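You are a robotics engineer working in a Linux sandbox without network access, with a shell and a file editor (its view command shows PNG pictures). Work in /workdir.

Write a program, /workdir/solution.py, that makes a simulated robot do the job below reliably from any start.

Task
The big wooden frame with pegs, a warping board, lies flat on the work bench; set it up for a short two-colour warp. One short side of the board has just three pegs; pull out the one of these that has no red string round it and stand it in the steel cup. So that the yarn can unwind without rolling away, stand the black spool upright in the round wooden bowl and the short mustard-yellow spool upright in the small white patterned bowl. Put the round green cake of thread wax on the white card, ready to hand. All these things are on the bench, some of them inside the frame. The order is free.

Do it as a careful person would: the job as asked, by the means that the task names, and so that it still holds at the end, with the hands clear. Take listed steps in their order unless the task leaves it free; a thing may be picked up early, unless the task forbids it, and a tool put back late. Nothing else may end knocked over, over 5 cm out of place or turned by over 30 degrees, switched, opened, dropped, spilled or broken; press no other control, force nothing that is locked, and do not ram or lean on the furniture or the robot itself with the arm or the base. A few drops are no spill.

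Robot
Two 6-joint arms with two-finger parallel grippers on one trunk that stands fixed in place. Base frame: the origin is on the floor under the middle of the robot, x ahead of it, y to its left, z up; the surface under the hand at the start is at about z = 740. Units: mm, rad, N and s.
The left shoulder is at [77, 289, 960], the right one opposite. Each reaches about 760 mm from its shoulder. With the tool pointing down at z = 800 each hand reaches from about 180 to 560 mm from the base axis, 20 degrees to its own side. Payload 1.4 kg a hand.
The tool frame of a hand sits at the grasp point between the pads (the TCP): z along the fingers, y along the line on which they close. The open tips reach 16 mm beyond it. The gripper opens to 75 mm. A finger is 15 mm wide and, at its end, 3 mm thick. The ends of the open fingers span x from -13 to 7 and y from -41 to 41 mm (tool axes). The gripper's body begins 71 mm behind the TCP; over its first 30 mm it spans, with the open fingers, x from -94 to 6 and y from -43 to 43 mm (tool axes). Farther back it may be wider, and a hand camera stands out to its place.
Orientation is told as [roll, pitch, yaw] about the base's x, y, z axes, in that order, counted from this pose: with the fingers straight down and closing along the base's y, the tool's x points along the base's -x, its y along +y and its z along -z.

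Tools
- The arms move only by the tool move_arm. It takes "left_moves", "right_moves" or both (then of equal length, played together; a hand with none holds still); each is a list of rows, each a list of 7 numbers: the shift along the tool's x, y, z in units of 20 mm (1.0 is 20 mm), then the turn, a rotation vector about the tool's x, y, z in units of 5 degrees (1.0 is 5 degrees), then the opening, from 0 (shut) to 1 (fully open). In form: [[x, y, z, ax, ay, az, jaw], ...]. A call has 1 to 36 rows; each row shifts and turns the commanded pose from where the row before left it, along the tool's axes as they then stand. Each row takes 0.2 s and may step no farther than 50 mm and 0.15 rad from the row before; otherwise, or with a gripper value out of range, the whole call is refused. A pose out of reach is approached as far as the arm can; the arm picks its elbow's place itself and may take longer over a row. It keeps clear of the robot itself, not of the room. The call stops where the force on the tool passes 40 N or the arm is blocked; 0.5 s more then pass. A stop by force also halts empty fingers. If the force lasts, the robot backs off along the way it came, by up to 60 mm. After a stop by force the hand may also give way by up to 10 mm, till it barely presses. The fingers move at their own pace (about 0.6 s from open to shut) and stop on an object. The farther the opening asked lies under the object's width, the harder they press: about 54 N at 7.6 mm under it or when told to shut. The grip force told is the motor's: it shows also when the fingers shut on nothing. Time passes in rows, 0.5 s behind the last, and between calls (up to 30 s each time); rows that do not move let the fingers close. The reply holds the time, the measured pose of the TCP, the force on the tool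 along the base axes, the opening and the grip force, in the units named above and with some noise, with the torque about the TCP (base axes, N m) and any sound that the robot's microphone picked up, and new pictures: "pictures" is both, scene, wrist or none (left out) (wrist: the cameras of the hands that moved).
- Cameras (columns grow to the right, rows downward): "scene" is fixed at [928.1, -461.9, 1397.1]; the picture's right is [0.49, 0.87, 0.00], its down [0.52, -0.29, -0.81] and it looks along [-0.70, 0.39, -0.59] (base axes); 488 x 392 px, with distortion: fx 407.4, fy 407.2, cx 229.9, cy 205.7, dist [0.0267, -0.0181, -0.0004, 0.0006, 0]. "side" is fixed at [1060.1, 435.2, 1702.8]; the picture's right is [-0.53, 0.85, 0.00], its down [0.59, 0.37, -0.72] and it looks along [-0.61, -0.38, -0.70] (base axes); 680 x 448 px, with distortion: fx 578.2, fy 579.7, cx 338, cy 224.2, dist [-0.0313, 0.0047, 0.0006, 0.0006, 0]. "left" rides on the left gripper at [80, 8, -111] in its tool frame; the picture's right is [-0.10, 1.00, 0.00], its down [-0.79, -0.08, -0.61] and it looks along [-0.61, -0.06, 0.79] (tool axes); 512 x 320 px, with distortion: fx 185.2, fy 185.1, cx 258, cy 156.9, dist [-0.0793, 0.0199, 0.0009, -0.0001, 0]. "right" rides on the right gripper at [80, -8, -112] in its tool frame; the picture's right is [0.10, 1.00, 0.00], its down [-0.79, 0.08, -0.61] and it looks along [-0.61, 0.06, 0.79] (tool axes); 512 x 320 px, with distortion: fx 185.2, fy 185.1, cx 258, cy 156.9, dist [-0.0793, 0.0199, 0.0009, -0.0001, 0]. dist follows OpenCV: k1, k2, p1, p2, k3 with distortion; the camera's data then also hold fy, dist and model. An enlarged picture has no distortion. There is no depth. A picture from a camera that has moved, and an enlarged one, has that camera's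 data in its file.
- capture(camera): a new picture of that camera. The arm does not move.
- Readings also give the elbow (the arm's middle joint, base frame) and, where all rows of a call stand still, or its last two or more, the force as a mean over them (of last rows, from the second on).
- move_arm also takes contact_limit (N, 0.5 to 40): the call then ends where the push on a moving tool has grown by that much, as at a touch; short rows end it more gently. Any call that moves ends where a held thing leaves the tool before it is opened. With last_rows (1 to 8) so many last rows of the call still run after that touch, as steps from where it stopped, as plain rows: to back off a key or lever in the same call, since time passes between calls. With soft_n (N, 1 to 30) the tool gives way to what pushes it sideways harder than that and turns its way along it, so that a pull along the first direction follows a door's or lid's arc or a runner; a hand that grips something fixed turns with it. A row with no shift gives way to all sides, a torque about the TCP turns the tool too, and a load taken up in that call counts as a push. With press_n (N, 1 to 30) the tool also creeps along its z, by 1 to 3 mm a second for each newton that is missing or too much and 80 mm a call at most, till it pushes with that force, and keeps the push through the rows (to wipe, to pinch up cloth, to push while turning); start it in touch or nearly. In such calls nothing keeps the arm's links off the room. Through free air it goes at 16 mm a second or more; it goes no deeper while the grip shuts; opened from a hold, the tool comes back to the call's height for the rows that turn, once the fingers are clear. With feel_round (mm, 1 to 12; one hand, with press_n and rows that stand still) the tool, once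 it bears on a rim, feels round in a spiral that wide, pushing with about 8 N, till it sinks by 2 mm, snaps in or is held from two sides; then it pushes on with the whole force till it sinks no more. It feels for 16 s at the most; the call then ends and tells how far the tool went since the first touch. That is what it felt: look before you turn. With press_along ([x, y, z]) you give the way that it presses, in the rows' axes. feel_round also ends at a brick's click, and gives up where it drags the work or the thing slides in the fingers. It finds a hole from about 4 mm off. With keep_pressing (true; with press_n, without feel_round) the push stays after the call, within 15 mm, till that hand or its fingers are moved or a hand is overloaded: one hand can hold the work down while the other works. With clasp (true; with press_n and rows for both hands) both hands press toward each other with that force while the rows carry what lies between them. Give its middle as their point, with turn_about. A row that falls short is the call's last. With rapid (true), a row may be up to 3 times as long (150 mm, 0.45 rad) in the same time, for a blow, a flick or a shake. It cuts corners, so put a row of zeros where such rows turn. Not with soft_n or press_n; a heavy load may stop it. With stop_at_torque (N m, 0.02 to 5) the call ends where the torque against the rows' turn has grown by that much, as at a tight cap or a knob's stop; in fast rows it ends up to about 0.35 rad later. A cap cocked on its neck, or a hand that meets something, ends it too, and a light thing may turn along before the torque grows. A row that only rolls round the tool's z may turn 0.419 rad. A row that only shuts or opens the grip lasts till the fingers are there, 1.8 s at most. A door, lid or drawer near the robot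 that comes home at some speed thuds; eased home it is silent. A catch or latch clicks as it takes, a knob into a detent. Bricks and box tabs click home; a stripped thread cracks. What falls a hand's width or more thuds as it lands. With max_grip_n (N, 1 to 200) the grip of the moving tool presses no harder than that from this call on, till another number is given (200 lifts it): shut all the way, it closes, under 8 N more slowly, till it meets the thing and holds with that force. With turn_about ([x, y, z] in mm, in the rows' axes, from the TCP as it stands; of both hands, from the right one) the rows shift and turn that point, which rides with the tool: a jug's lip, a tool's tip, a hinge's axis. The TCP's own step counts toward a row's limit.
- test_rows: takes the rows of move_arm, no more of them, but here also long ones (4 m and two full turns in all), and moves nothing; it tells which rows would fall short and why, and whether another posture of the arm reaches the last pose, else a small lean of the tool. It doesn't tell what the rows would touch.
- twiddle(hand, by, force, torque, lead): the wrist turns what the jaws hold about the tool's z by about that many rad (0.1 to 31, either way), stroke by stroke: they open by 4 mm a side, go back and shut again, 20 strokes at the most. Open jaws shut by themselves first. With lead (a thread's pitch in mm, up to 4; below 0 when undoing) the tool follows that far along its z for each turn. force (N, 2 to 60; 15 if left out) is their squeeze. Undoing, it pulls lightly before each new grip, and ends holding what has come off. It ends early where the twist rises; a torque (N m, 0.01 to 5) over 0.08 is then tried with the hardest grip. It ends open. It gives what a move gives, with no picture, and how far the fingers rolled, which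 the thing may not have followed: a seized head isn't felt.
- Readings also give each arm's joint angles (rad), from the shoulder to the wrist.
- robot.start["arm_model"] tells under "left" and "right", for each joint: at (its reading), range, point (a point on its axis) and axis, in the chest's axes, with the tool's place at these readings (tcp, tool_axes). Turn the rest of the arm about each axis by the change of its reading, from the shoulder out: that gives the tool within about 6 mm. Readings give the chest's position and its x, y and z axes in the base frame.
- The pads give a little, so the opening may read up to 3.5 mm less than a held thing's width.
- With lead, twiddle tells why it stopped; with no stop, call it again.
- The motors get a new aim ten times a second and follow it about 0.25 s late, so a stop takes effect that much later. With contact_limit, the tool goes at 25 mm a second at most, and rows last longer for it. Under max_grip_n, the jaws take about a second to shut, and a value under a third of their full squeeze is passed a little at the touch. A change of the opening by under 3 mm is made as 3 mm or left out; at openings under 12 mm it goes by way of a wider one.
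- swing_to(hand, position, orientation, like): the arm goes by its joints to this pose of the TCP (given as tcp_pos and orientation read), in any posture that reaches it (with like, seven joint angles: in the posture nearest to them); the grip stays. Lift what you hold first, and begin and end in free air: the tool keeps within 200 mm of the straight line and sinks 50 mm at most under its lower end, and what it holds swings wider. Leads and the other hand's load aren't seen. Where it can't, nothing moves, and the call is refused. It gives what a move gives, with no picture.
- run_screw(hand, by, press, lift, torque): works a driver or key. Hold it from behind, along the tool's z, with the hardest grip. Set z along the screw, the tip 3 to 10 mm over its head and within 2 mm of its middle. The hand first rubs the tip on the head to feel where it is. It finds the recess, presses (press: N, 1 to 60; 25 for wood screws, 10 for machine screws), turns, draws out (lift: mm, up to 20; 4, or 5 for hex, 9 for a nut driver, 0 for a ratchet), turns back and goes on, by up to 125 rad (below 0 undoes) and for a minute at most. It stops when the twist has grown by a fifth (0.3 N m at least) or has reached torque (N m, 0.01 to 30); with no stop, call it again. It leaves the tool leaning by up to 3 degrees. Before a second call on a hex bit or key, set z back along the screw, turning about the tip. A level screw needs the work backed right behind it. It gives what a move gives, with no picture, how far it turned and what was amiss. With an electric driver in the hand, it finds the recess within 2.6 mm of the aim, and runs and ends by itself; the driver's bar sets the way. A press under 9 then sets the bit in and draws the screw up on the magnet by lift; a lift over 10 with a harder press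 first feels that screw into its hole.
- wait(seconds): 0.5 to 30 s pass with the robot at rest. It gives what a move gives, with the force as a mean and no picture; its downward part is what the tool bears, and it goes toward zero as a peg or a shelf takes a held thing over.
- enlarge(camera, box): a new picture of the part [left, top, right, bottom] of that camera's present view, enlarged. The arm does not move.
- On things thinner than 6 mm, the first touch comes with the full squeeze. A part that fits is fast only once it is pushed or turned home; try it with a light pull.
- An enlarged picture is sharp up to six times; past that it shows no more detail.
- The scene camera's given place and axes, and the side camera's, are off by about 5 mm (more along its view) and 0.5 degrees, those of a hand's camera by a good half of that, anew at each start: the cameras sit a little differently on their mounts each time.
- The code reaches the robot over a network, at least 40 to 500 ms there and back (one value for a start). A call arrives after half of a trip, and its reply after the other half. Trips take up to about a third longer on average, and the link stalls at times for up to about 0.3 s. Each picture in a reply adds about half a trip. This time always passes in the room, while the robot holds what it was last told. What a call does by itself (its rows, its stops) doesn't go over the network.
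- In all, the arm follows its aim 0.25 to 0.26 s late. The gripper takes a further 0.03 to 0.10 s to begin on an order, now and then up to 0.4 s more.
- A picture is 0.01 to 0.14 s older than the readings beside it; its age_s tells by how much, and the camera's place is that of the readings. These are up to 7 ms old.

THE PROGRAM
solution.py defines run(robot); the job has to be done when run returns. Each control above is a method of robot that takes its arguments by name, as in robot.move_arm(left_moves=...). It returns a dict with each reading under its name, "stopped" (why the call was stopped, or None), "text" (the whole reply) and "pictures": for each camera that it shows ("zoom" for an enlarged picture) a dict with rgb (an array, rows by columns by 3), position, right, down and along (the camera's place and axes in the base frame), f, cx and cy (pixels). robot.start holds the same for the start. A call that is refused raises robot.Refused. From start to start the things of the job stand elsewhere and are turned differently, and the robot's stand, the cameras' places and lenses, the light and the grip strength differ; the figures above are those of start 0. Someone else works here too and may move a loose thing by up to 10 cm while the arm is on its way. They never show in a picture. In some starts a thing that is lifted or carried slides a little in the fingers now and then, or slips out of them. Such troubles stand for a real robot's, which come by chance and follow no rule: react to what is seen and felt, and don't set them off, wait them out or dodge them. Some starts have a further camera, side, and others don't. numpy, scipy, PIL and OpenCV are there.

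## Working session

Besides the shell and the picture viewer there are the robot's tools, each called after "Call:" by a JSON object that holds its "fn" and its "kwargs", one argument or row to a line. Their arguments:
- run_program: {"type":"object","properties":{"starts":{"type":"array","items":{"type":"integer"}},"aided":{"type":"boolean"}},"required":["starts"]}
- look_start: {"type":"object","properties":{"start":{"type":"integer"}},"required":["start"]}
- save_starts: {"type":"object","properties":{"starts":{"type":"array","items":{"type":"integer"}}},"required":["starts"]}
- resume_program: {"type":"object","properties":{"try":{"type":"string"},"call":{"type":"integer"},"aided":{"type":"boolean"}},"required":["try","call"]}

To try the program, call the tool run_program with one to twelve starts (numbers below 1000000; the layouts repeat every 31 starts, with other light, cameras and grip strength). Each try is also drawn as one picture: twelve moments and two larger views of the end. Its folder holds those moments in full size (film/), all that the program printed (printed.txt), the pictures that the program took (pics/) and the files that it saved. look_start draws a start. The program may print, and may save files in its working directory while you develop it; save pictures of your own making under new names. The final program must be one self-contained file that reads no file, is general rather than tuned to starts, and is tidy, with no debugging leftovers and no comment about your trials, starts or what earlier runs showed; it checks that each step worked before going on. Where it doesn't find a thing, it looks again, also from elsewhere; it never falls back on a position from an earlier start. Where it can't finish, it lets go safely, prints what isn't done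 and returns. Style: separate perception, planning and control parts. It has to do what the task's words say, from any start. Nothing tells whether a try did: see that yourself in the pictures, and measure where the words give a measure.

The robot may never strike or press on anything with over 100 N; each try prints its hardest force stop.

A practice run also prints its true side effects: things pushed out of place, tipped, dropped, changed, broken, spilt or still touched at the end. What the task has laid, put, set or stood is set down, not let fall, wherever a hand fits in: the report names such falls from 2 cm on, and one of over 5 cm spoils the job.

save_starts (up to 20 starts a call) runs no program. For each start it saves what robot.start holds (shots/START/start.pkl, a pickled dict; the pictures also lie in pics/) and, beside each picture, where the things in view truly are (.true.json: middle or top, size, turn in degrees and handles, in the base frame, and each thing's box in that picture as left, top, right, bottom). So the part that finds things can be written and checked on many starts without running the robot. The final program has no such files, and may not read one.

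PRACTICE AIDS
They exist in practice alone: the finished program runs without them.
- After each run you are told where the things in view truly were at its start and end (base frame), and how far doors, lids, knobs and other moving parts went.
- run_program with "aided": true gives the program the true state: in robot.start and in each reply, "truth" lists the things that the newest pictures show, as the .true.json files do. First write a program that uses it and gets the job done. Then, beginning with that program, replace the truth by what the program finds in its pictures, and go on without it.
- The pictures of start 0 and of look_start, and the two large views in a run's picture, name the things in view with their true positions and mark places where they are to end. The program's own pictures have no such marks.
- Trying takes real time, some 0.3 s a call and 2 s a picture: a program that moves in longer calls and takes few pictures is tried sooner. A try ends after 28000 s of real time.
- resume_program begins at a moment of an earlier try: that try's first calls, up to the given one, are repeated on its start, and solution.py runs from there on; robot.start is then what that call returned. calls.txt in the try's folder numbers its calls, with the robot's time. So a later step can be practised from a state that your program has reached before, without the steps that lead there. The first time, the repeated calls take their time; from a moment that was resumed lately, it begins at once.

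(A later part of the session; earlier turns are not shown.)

View /workdir/viz/scene0.png

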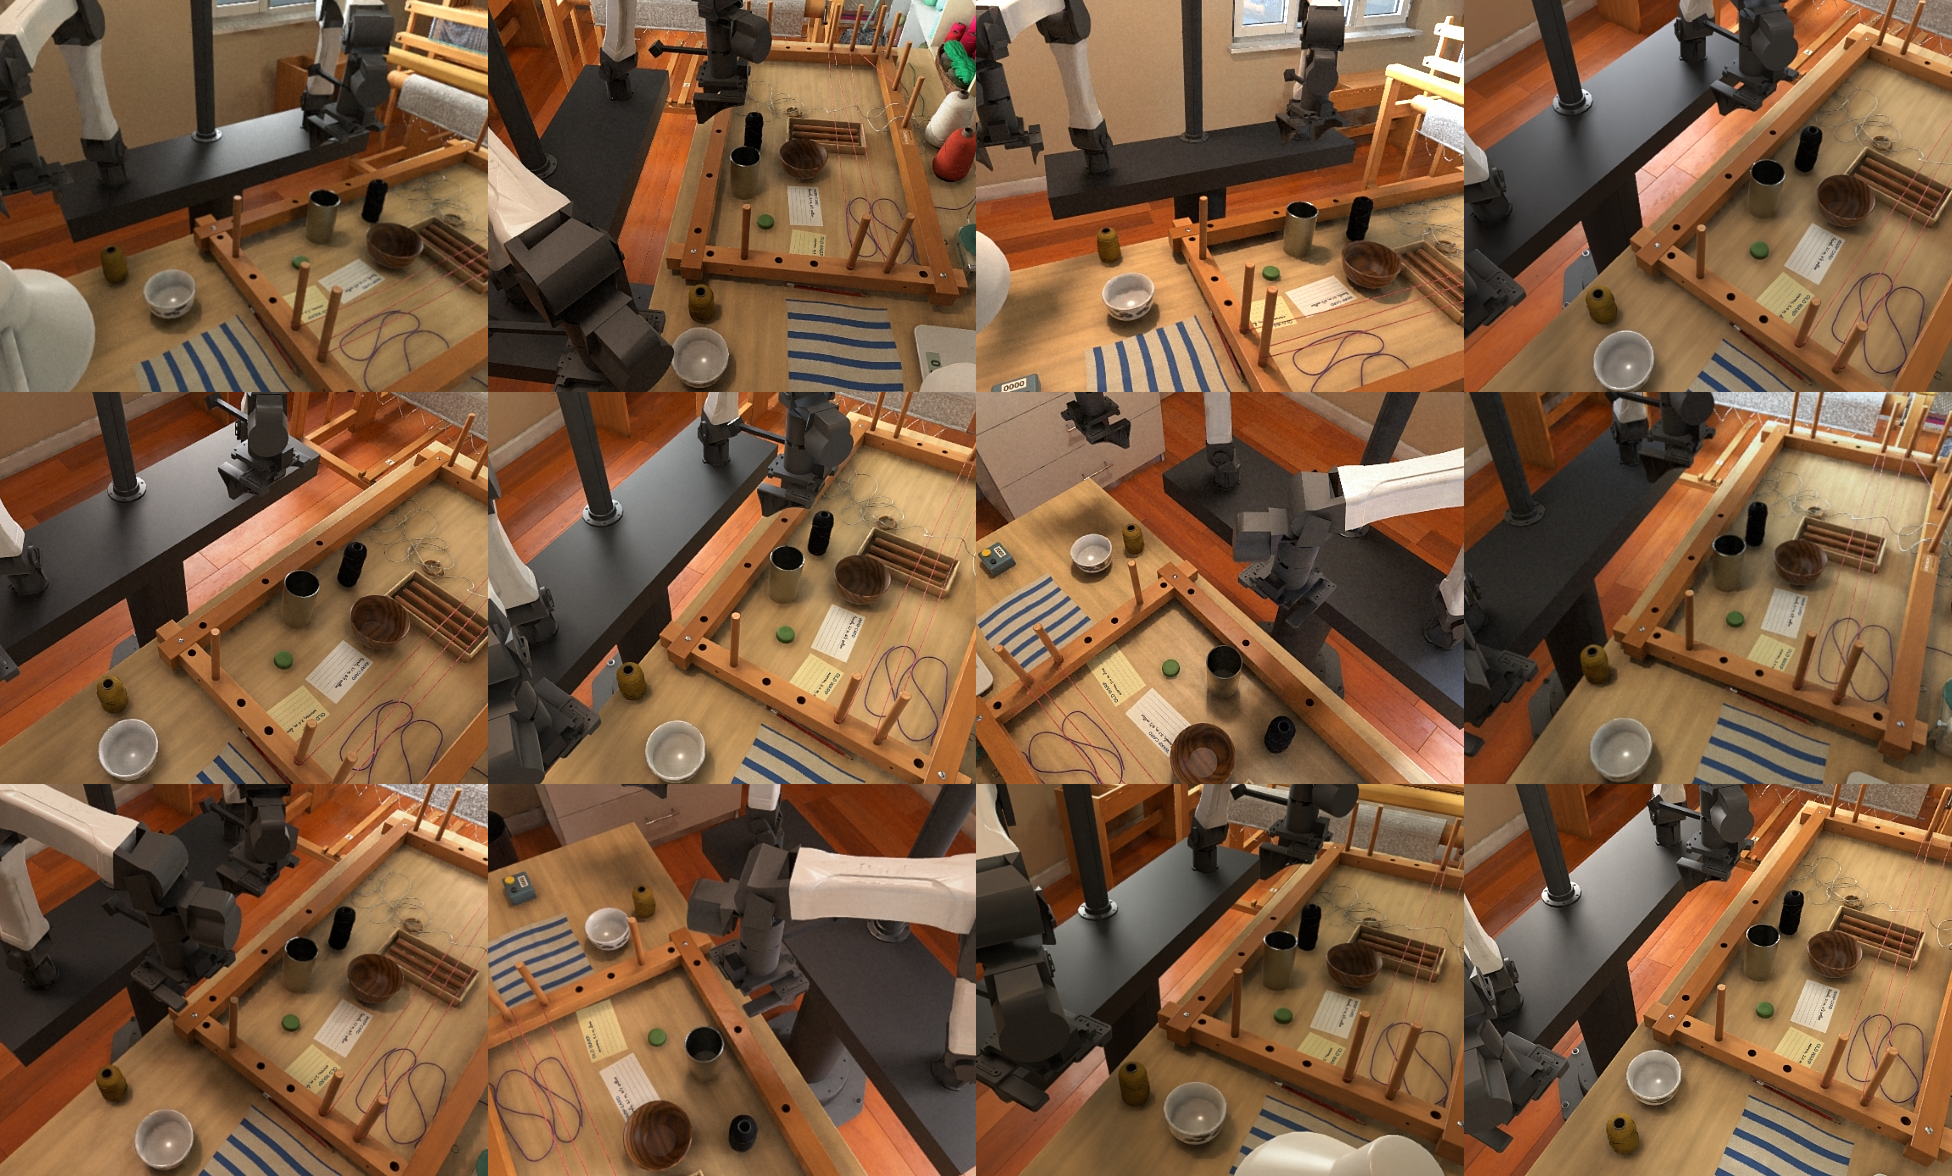

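View /workdir/viz/scene12.png

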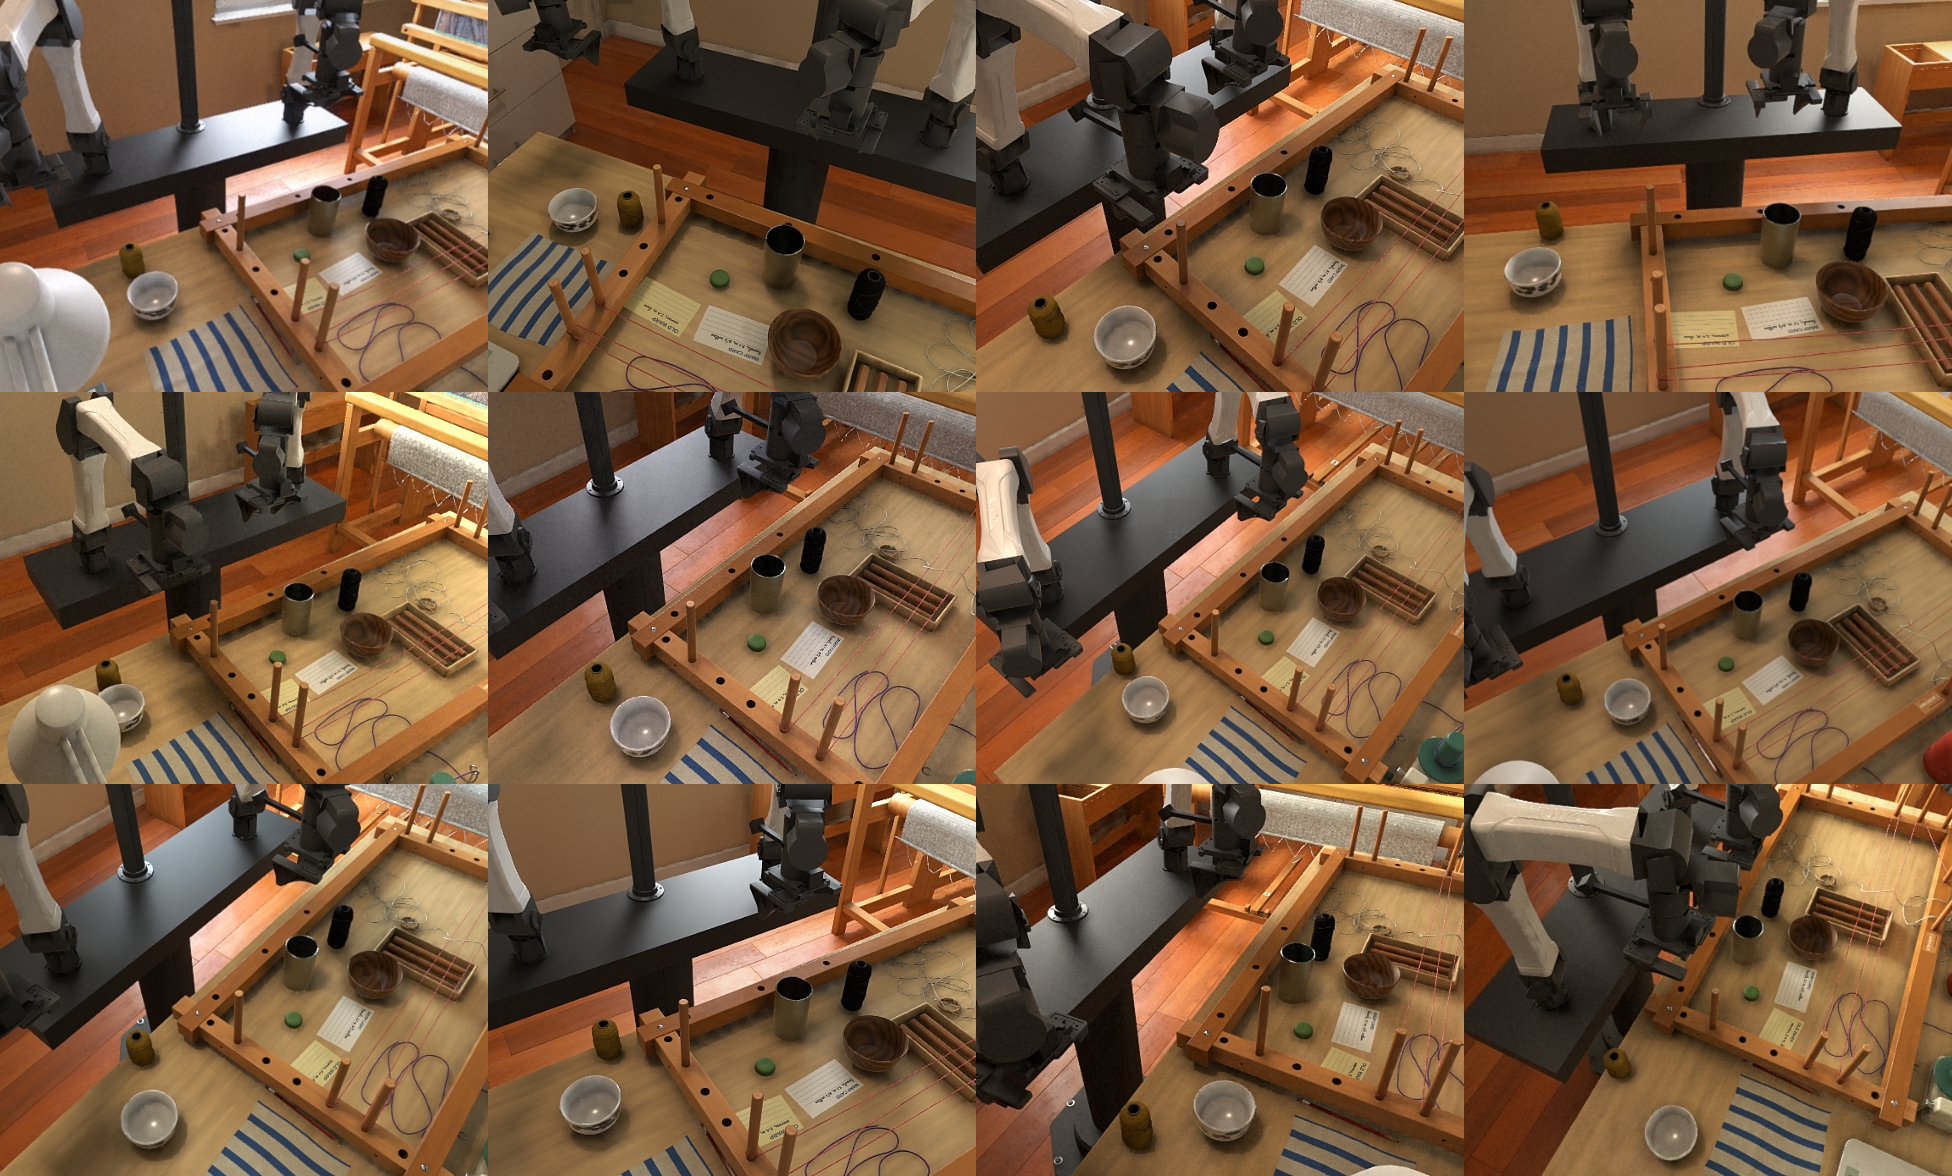

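View /workdir/viz/scene24.png

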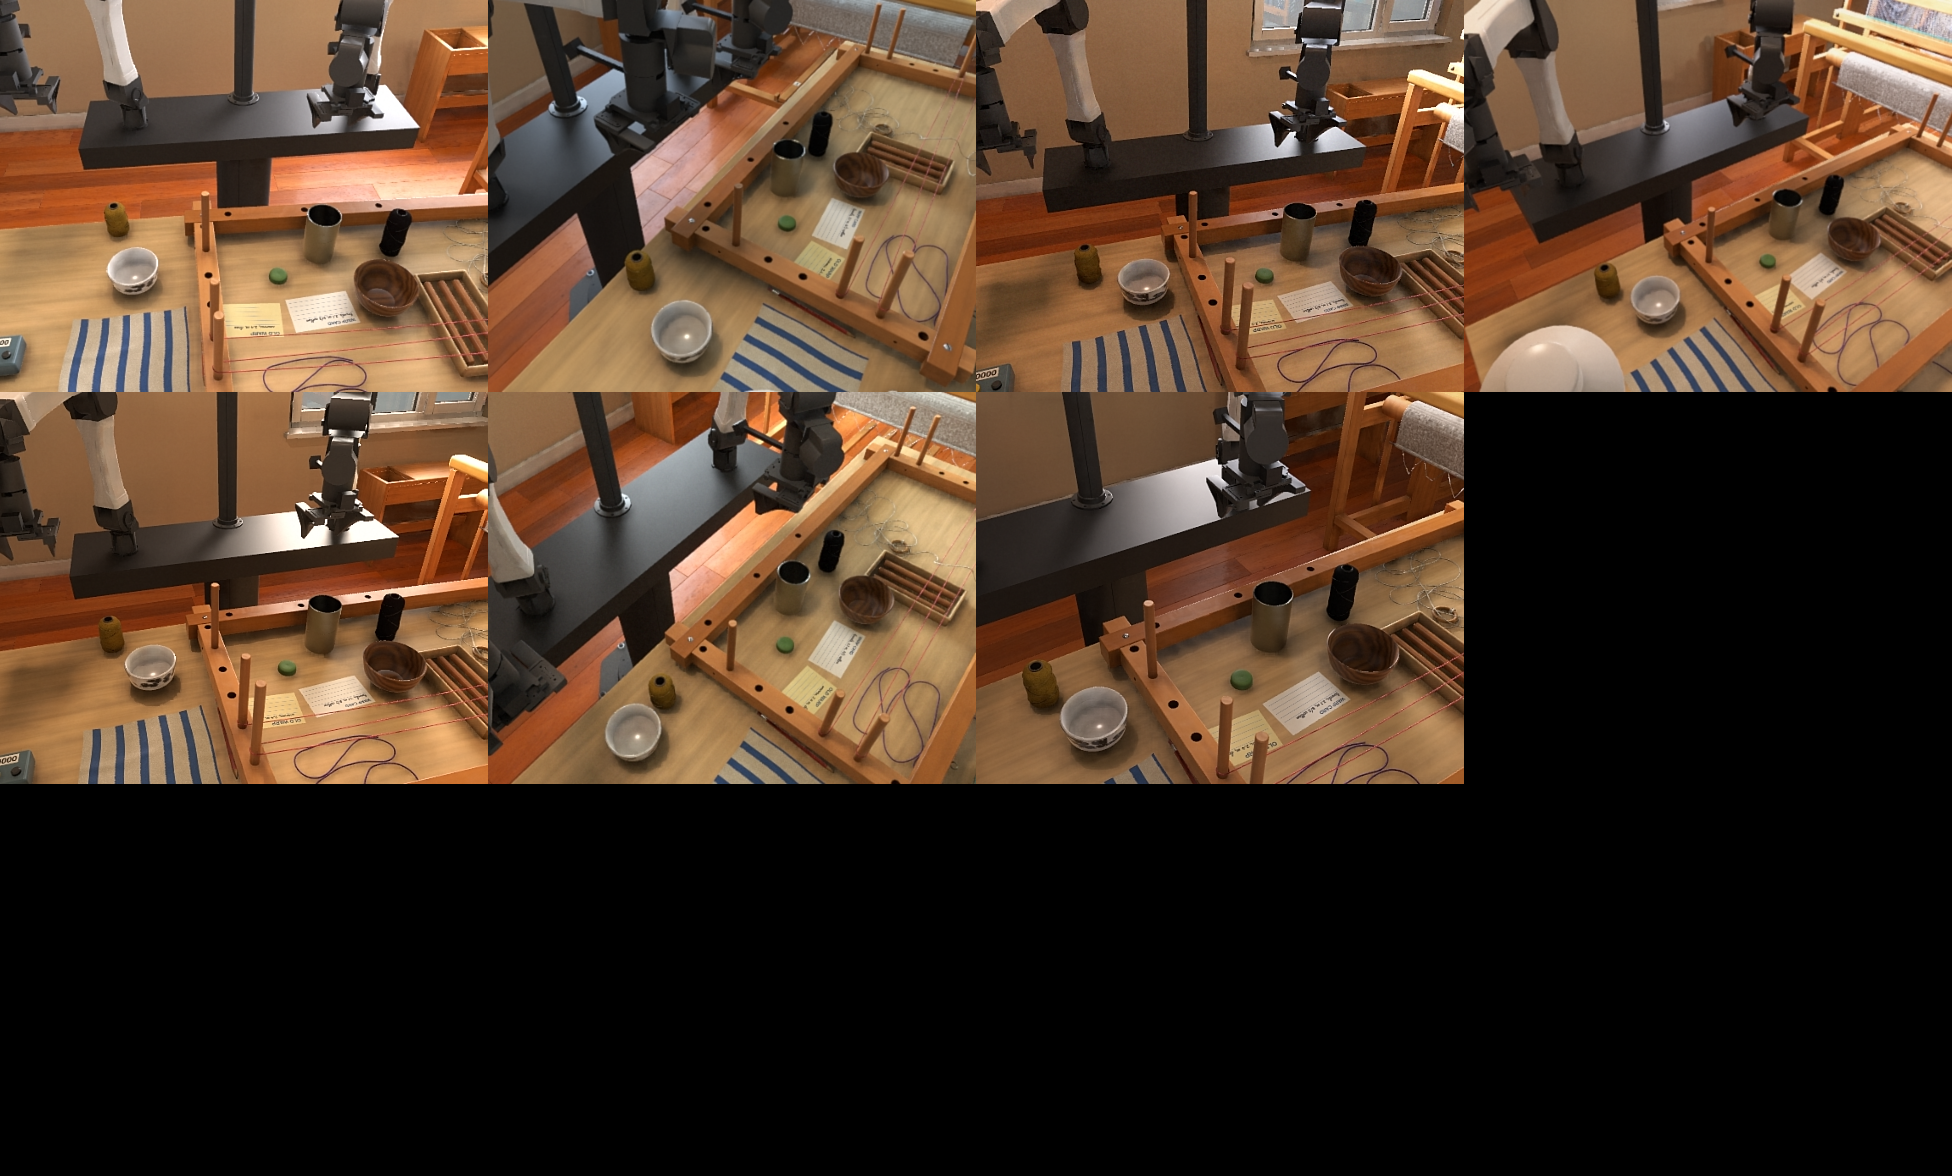

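```bash
cd /workdir; python3 - <<'E'
import pickle,cv2,numpy as np
def load(s): return pickle.load(open(f'/workdir/shots/{s}/start.pkl','rb'))
ims=[load(s)['pictures']['side']['rgb'] for s in range(9)]
print([i.shape for i in ims])
cv2.imwrite('viz/side.png',np.vstack([np.hstack(ims[i:i+3]) for i in (0,3,6)])[...,::-1])
ims=[load(s)['pictures'][c]['rgb'] for s in (0,1,8,13) for c in('right','left')]
cv2.imwrite('viz/wr.png',cv2.resize(np.vstack([np.hstack(ims[i:i+2]) for i in (0,2,4,6)])[...,::-1],None,fx=1.5,fy=1.5,interpolation=cv2.INTER_CUBIC))
for s in range(31):
    p=load(s)['pictures']; print(s,p['side']['position'],p['side']['f'],p['left']['f'],p['left']['cx'],p['left']['cy'],p['left']['dist'],p['right']['f'])
E
```

```text
[(448, 680, 3), (448, 680, 3), (448, 680, 3), (448, 680, 3), (448, 680, 3), (448, 680, 3), (448, 680, 3), (448, 680, 3), (448, 680, 3)]
0 [1060.1  435.2 1702.8] 578.2 185.2 258.0 156.9 [-0.0793  0.0199  0.0009 -0.0001  0.    ] 185.2
1 [  518.  -1189.2  2079.1] 578.2 185.2 258.0 156.9 [-0.0793  0.0199  0.0009 -0.0001  0.    ] 185.2
2 [ 798.   331.3 1538.1] 476.6 185.2 258.0 156.9 [-0.0793  0.0199  0.0009 -0.0001  0.    ] 185.2
3 [ 791.2  223.7 1596.5] 473.6 185.2 258.0 156.9 [-0.0793  0.0199  0.0009 -0.0001  0.    ] 185.2
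4 [ 961.5  198.1 1473.9] 517.7 185.2 258.0 156.9 [-0.0793  0.0199  0.0009 -0.0001  0.    ] 185.2
5 [ 664.1  352.5 1549.3] 452.8 185.2 258.0 156.9 [-0.0793  0.0199  0.0009 -0.0001  0.    ] 185.2
6 [ 963.7 -534.3 1892.2] 578.2 185.2 258.0 156.9 [-0.0793  0.0199  0.0009 -0.0001  0.    ] 185.2
7 [1032.   674.6 1573.6] 578.2 185.2 258.0 156.9 [-0.0793  0.0199  0.0009 -0.0001  0.    ] 185.2
8 [ 698.2  498.7 1479. ] 479.2 185.2 258.0 156.9 [-0.0793  0.0199  0.0009 -0.0001  0.    ] 185.2
9 [ 678.8  765.  2210.5] 578.2 185.2 258.0 156.9 [-0.0793  0.0199  0.0009 -0.0001  0.    ] 185.2
10 [ 953.5  -43.5 1483.8] 544.9 185.2 258.0 156.9 [-0.0793  0.0199  0.0009 -0.0001  0.    ] 185.2
11 [1134.5 -324.4 1804.5] 578.2 185.2 258.0 156.9 [-0.0793  0.0199  0.0009 -0.0001  0.    ] 185.2
12 [ 882.   779.5 1637.2] 578.2 185.2 258.0 156.9 [-0.0793  0.0199  0.0009 -0.0001  0.    ] 185.2
13 [ 498.2 -719.  1507.8] 489.4 185.2 258.0 156.9 [-0.0793  0.0199  0.0009 -0.0001  0.    ] 185.2
14 [ 781.1  325.6 1477.9] 467.8 185.2 258.0 156.9 [-0.0793  0.0199  0.0009 -0.0001  0.    ] 185.2
15 [ 924.6  749.3 1591.4] 578.2 185.2 258.0 156.9 [-0.0793  0.0199  0.0009 -0.0001  0.    ] 185.2
16 [ 939.7  692.3 1609.1] 578.2 185.2 258.0 156.9 [-0.0793  0.0199  0.0009 -0.0001  0.    ] 185.2
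17 [ 978.5  464.6 1766.7] 578.2 185.2 258.0 156.9 [-0.0793  0.0199  0.0009 -0.0001  0.    ] 185.2
18 [ 607.1  393.1 1572.9] 438.3 185.2 258.0 156.9 [-0.0793  0.0199  0.0009 -0.0001  0.    ] 185.2
19 [ 844.2  100.4 1574.2] 525.2 185.2 258.0 156.9 [-0.0793  0.0199  0.0009 -0.0001  0.    ] 185.2
20 [1011.7 -961.9 2147.1] 578.2 185.2 258.0 156.9 [-0.0793  0.0199  0.0009 -0.0001  0.    ] 185.2
21 [1204.9  610.1 2097. ] 578.2 185.2 258.0 156.9 [-0.0793  0.0199  0.0009 -0.0001  0.    ] 185.2
22 [1104.3 -118.5 1469.2] 574.8 185.2 258.0 156.9 [-0.0793  0.0199  0.0009 -0.0001  0.    ] 185.2
23 [ 992.6 -120.7 1454.9] 557.0 185.2 258.0 156.9 [-0.0793  0.0199  0.0009 -0.0001  0.    ] 185.2
24 [ 629.6 -772.  1444.8] 538.3 185.2 258.0 156.9 [-0.0793  0.0199  0.0009 -0.0001  0.    ] 185.2
25 [ 612.9  622.1 1458.6] 494.1 185.2 258.0 156.9 [-0.0793  0.0199  0.0009 -0.0001  0.    ] 185.2
26 [ 852.4  467.8 1346.9] 492.1 185.2 258.0 156.9 [-0.0793  0.0199  0.0009 -0.0001  0.    ] 185.2
27 [ 548.2  509.3 1510.9] 481.4 185.2 258.0 156.9 [-0.0793  0.0199  0.0009 -0.0001  0.    ] 185.2
28 [ 467.9 -723.9 1493.3] 506.0 185.2 258.0 156.9 [-0.0793  0.0199  0.0009 -0.0001  0.    ] 185.2
29 [ 774.   232.9 1583.2] 444.8 185.2 258.0 156.9 [-0.0793  0.0199  0.0009 -0.0001  0.    ] 185.2
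30 [ 867.4  399.7 1459. ] 473.0 185.2 258.0 156.9 [-0.0793  0.0199  0.0009 -0.0001  0.    ] 185.2
```

View /workdir/viz/side.png

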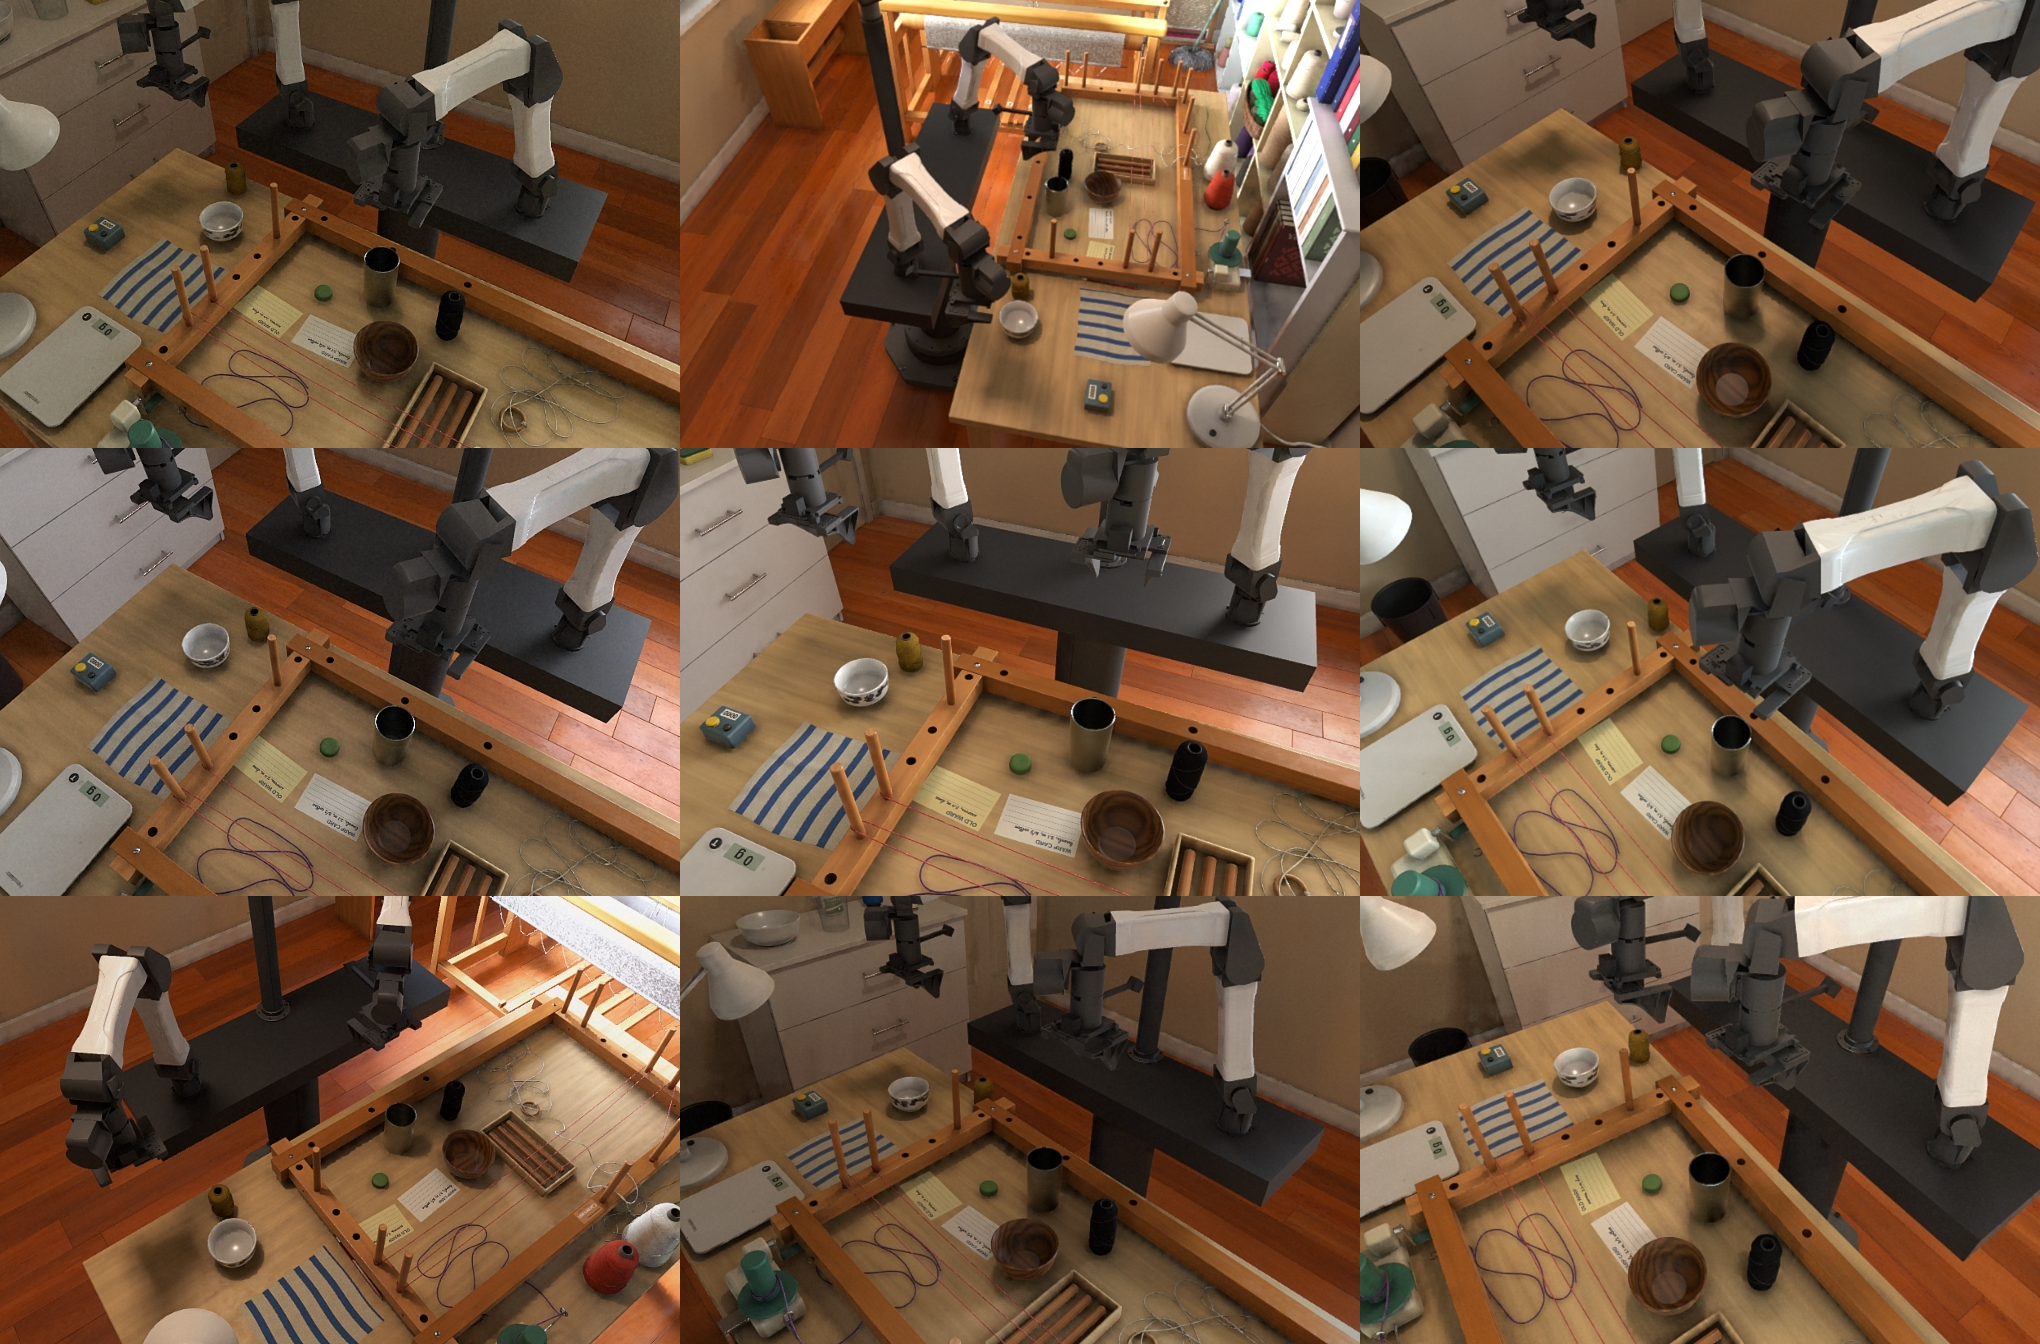

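View /workdir/viz/wr.png

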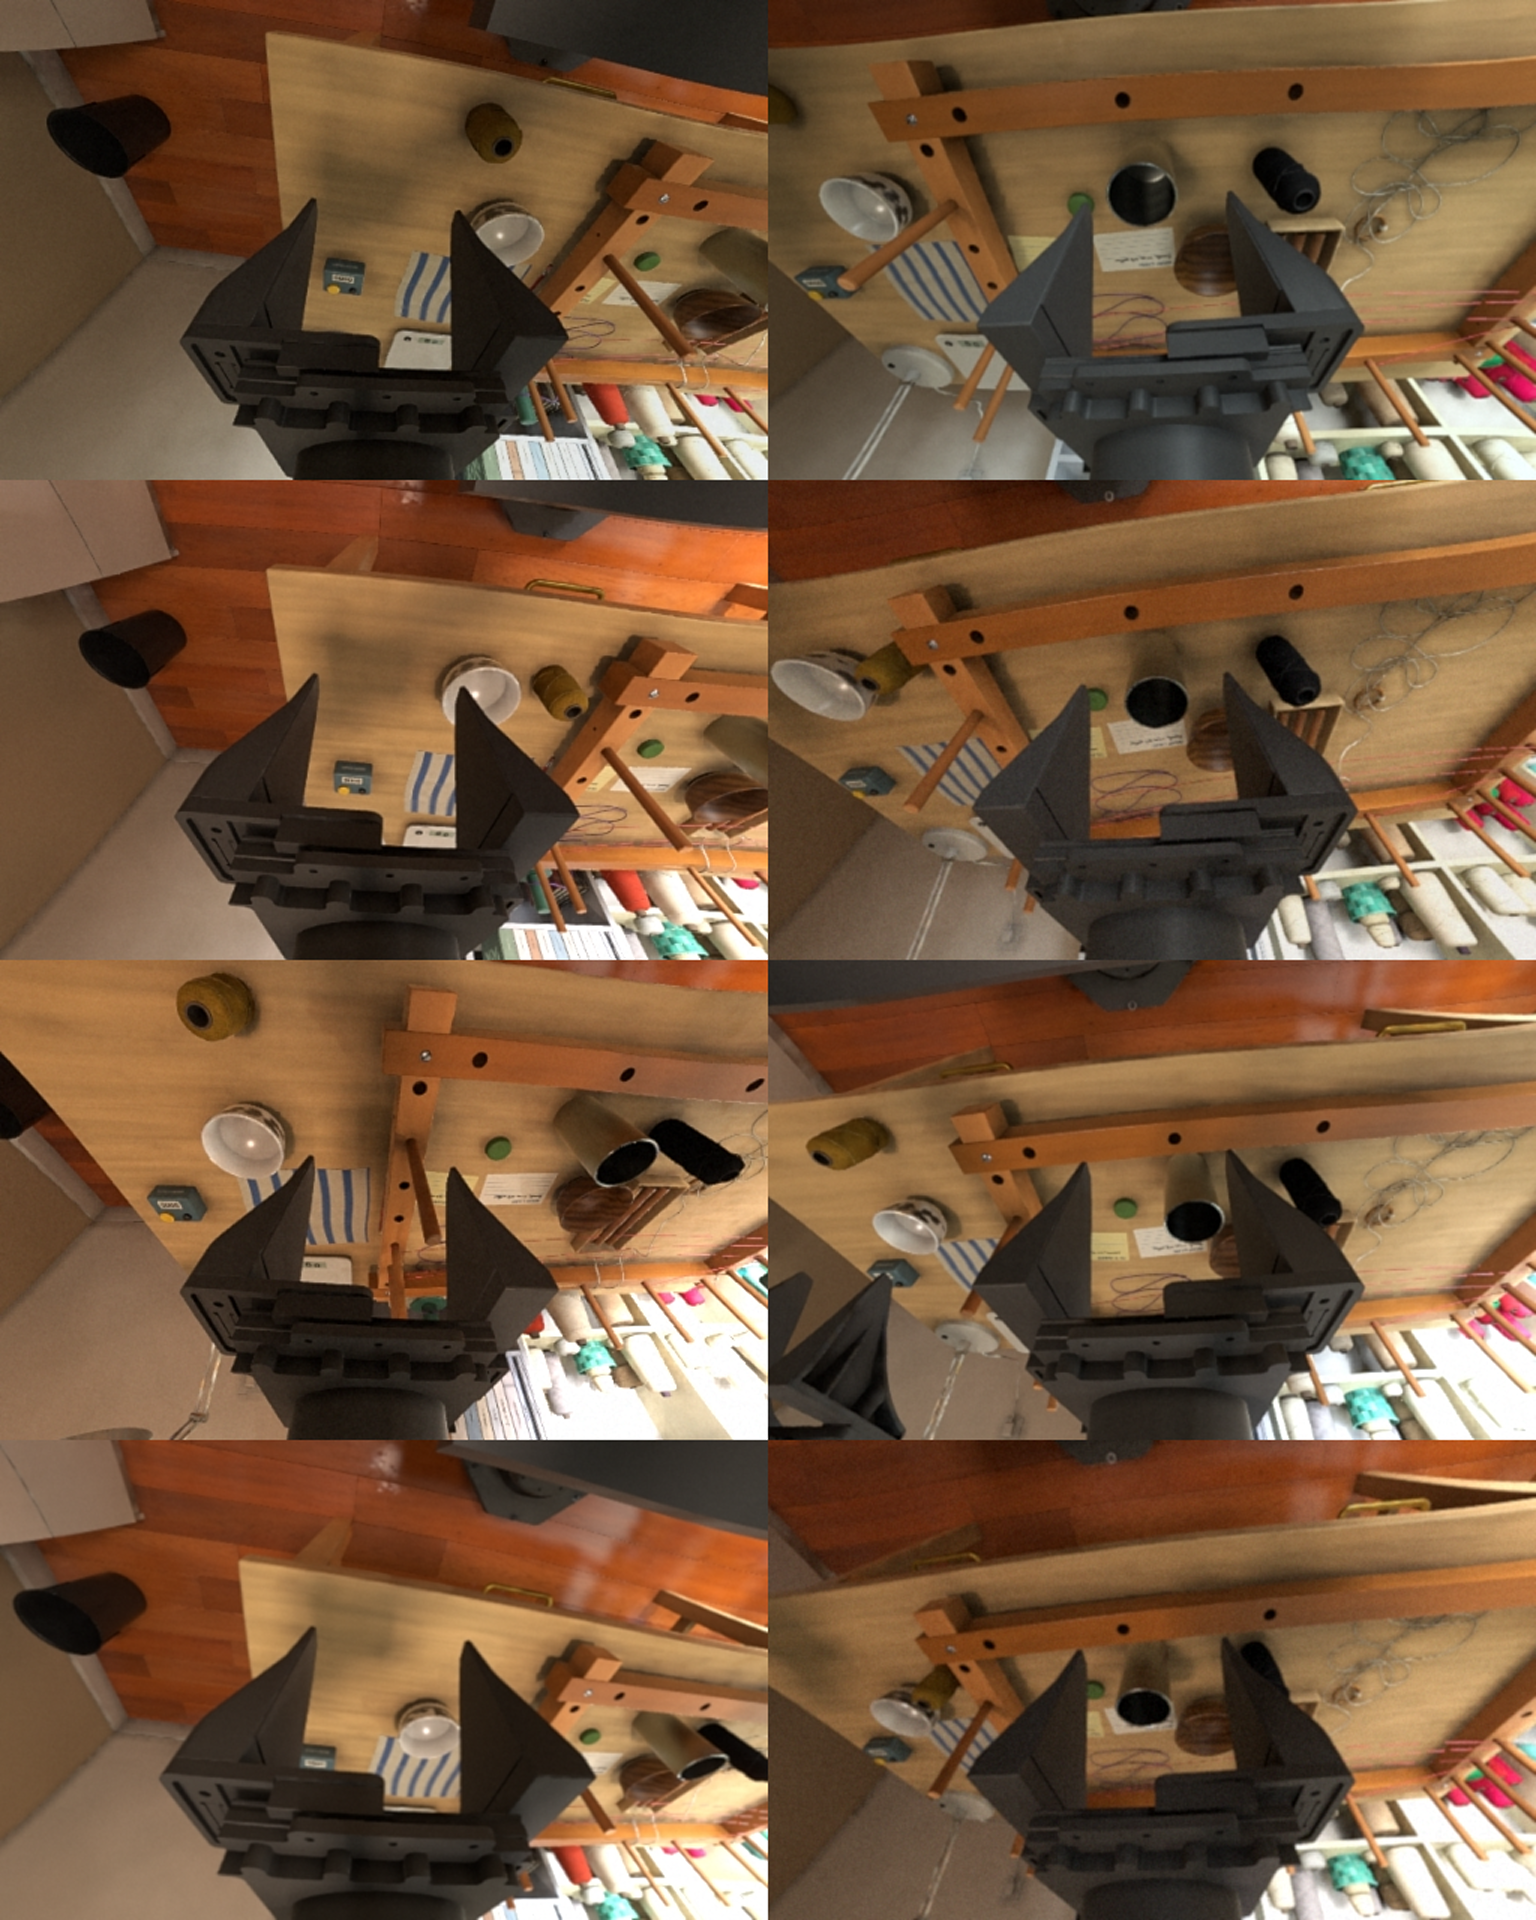

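```bash
cd /workdir; cat > dev/kin.py <<'E'
import numpy as np, pickle
from scipy.spatial.transform import Rotation as Rot
DOWN=np.diag([-1.,1,-1])
def rot(a,t):
    x,y,z=a; K=np.array([[0,-z,y],[z,0,-x],[-y,x,0]])
    return np.eye(3)+np.sin(t)*K+(1-np.cos(t))*K@K
def toolR(heading,tilt): return Rot.from_euler('xyz',[0,-tilt,heading]).as_matrix()@DOWN
class Arm:
    def __init__(s,start,side):
        m=start['arm_model'][side]; C=np.array(start['chest axes']).T; c=np.array(start['chest position'])
        k=[i for i in range(7) if m['range'][i][1]>m['range'][i][0]]; s.k=k
        s.q0=np.array(m['at'])[k]; s.lim=np.array(m['range'])[k]
        s.pt=np.array(m['point'])[k]@C.T+c; s.ax=np.array(m['axis'])[k]@C.T; s.ax/=np.linalg.norm(s.ax,axis=1)[:,None]
        s.p0=C@m['tcp']+c; s.R0=Rot.from_matrix(C@np.array(m['tool_axes']).T).as_matrix()
    def fk(s,q):
        R=np.eye(3);t=np.zeros(3);P=[];A=[]
        for i in range(6):
            P.append(R@s.pt[i]+t);A.append(R@s.ax[i])
            r=rot(s.ax[i],q[i]-s.q0[i]); t=t+R@(s.pt[i]-r@s.pt[i]); R=R@r
        return R@s.p0+t,R@s.R0,np.array(P),np.array(A)
    def ik(s,p,R,q=None,m=0.0):
        q=s.q0.copy() if q is None else q.copy()
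        for it in range(60):
            pp,RR,P,A=s.fk(q)
            e=np.r_[p-pp,200*Rot.from_matrix(R@RR.T).as_rotvec()]
            if np.linalg.norm(e)<0.3: return q
            J=np.vstack([np.cross(A,pp-P).T,200*A.T])
            d=np.linalg.solve(J.T@J+100*np.eye(6),J.T@e); d*=min(1,0.4/np.abs(d).max())
            q=np.clip(q+d,s.lim[:,0]+m,s.lim[:,1]-m)
        return None
def load(s): return pickle.load(open(f'/workdir/shots/{s}/start.pkl','rb'))
if __name__=='__main__':
    st=load(0); np.set_printoptions(precision=2,suppress=True)
    for side in('left','right'):
        a=Arm(st,side); p,R,P,A=a.fk(a.q0); print(p,R,(P-p)@R)
    a=Arm(st,'left')
    for z in (748,830,900,1030):
      for tilt in (0,10,20,30,40,50,60,75):
        ok=[(r,a.ik(np.array([60+r,300,z]),toolR(0,np.radians(tilt)))) for r in range(100,800,10)]
        ok=[o for o in ok if o[1] is not None]
        r2=[r for r,q in ok if q[2]<2.7]
        print(z,tilt,(ok[0][0],ok[-1][0],r2[-1],ok[0][1],ok[-1][1]) if ok else None)
E
python3 dev/kin.py
```

```text
[313.62 112.94 979.5 ] [[-1.    0.    0.  ]
 [ 0.    1.   -0.01]
 [-0.   -0.01 -1.  ]] [[ 254.42  186.51   57.43]
 [ 237.23  175.52   16.71]
 [ 170.71  132.11 -235.06]
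 [ -43.71   -0.55 -240.24]
 [ -77.61  -20.79 -166.28]
 [ -44.     -0.02 -130.94]]
[ 252.9  -476.65  976.8 ] [[-1.    0.01 -0.  ]
 [ 0.01  1.   -0.01]
 [ 0.   -0.01 -1.  ]] [[ 193.71  176.08   56.06]
 [ 177.62  163.87   15.27]
 [ 160.36  147.71 -247.68]
 [ -43.53   -0.56 -240.29]
 [ -75.89  -23.2  -166.28]
 [ -44.04    0.06 -130.99]]
748 0 (100, 490, 490, array([-0.  ,  0.11,  2.89,  0.14,  1.57, -0.  ]), array([-0.  ,  1.43,  0.41,  1.3 ,  1.57, -0.  ]))
748 10 (100, 530, 530, array([-0.  , -0.08,  3.04, -0.  ,  1.57, -0.  ]), array([-0.  ,  1.39,  0.49,  1.09,  1.57, -0.  ]))
748 20 (150, 570, 570, array([-0.  , -0.01,  3.02, -0.22,  1.57, -0.  ]), array([-0.  ,  1.36,  0.56,  0.87,  1.57, -0.  ]))
748 30 (190, 610, 610, array([-0.  ,  0.1 ,  3.04, -0.52,  1.57, -0.  ]), array([-0.  ,  1.36,  0.6 ,  0.66,  1.57, -0.  ]))
748 40 (230, 650, 650, array([-0.  ,  0.3 ,  3.04, -0.89,  1.57, -0.  ]), array([-0.  ,  1.4 ,  0.58,  0.46,  1.57, -0.  ]))
748 50 (260, 690, 690, array([-0.  ,  0.58,  3.04, -1.35,  1.57, -0.  ]), array([-0.  ,  1.54,  0.41,  0.33,  1.57, -0.  ]))
748 60 (330, 720, 720, array([-0.  ,  0.76,  2.85, -1.52,  1.57, -0.  ]), array([-0.  ,  1.67,  0.25,  0.17,  1.57, -0.  ]))
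748 75 (470, 740, 740, array([-0.  ,  0.99,  2.36, -1.52,  1.57, -0.  ]), array([-0.  ,  1.64,  0.54, -0.34,  1.57, -0.  ]))
830 0 (100, 480, 480, array([-0.  , -0.33,  2.73,  0.75,  1.57, -0.  ]), array([-0.  ,  1.3 ,  0.36,  1.49,  1.57, -0.  ]))
830 10 (100, 520, 520, array([-0.  , -0.6 ,  2.83,  0.73,  1.57, -0.  ]), array([-0.  ,  1.25,  0.43,  1.28,  1.57, -0.  ]))
830 20 (100, 560, 560, array([-0.  , -0.91,  2.92,  0.77,  1.57, -0.  ]), array([-0.  ,  1.21,  0.52,  1.06,  1.57, -0.  ]))
830 30 (100, 600, 600, array([-0.  , -1.28,  2.99,  0.91,  1.57, -0.  ]), array([-0.  ,  1.19,  0.61,  0.82,  1.57, -0.  ]))
830 40 (120, 650, 650, array([-0.  , -1.52,  3.05,  0.91,  1.57, -0.  ]), array([-0.  ,  1.36,  0.35,  0.74,  1.57, -0.  ]))
830 50 (240, 680, 680, array([-0.  , -0.44,  3.05, -0.34,  1.57, -0.  ]), array([-0.  ,  1.27,  0.61,  0.38,  1.57, -0.  ]))
830 60 (290, 720, 720, array([-0.  , -0.02,  3.04, -0.92,  1.57, -0.  ]), array([-0.  ,  1.43,  0.41,  0.25,  1.57, -0.  ]))
830 75 (380, 750, 750, array([-0.  ,  0.54,  2.83, -1.53,  1.57, -0.  ]), array([-0.  ,  1.46,  0.56, -0.19,  1.57, -0.  ]))
900 0 (100, 450, 450, array([-0.  , -0.48,  2.51,  1.12,  1.57, -0.  ]), array([-0.  ,  1.02,  0.62,  1.5 ,  1.57, -0.  ]))
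900 10 (100, 500, 500, array([-0.  , -0.7 ,  2.58,  1.09,  1.57, -0.  ]), array([-0.  ,  1.15,  0.36,  1.46,  1.57, -0.  ]))
900 20 (100, 540, 540, array([-0.  , -0.93,  2.65,  1.08,  1.57, -0.  ]), array([-0.  ,  1.08,  0.5 ,  1.21,  1.57, -0.  ]))
900 30 (100, 590, 590, array([-0.  , -1.18,  2.71,  1.09,  1.57, -0.  ]), array([-0.  ,  1.23,  0.26,  1.13,  1.57, -0.  ]))
900 40 (100, 630, 630, array([ 0.  , -1.45,  2.76,  1.13,  1.57,  0.  ]), array([-0.  ,  1.15,  0.49,  0.81,  1.57, -0.  ]))
900 50 (140, 670, 670, array([ 0.  , -1.5 ,  2.86,  0.91,  1.57,  0.  ]), array([-0.  ,  1.17,  0.54,  0.56,  1.57, -0.  ]))
900 60 (180, 710, 710, array([-0.  , -1.52,  2.99,  0.63,  1.57, -0.  ]), array([-0.  ,  1.27,  0.46,  0.36,  1.57, -0.  ]))
900 75 (320, 750, 750, array([-0.  , -0.21,  3.03, -0.99,  1.57, -0.  ]), array([-0.  ,  1.34,  0.53, -0.04,  1.57, -0.  ]))
1030 0 (180, 270, 270, array([-0.  , -0.16,  1.78,  1.53,  1.57, -0.  ]), array([-0.  ,  0.18,  1.43,  1.53,  1.57, -0.  ]))
1030 10 (110, 390, 390, array([-0.  , -0.57,  2.01,  1.53,  1.57, -0.  ]), array([-0.  ,  0.54,  0.92,  1.51,  1.57, -0.  ]))
1030 20 (100, 470, 470, array([-0.  , -0.76,  2.08,  1.48,  1.57, -0.  ]), array([-0.  ,  0.82,  0.44,  1.53,  1.57, -0.  ]))
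1030 30 (100, 520, 520, array([-0.  , -0.93,  2.14,  1.4 ,  1.57, -0.  ]), array([-0.  ,  0.86,  0.42,  1.34,  1.57, -0.  ]))
1030 40 (100, 570, 570, array([ 0.  , -1.09,  2.21,  1.33,  1.57,  0.  ]), array([-0.  ,  0.88,  0.45,  1.1 ,  1.57, -0.  ]))
1030 50 (110, 620, 620, array([ 0.02, -1.24,  2.3 ,  1.21,  1.59,  0.01]), array([-0.  ,  0.94,  0.44,  0.88,  1.57, -0.  ]))
1030 60 (100, 660, 660, array([ 0.02, -1.46,  2.36,  1.19,  1.59,  0.01]), array([-0.  ,  0.93,  0.61,  0.56,  1.57, -0.  ]))
1030 75 (170, 720, 720, array([ 0.01, -1.52,  2.63,  0.72,  1.58,  0.  ]), array([-0.  ,  1.07,  0.55,  0.21,  1.57, -0.  ]))
```

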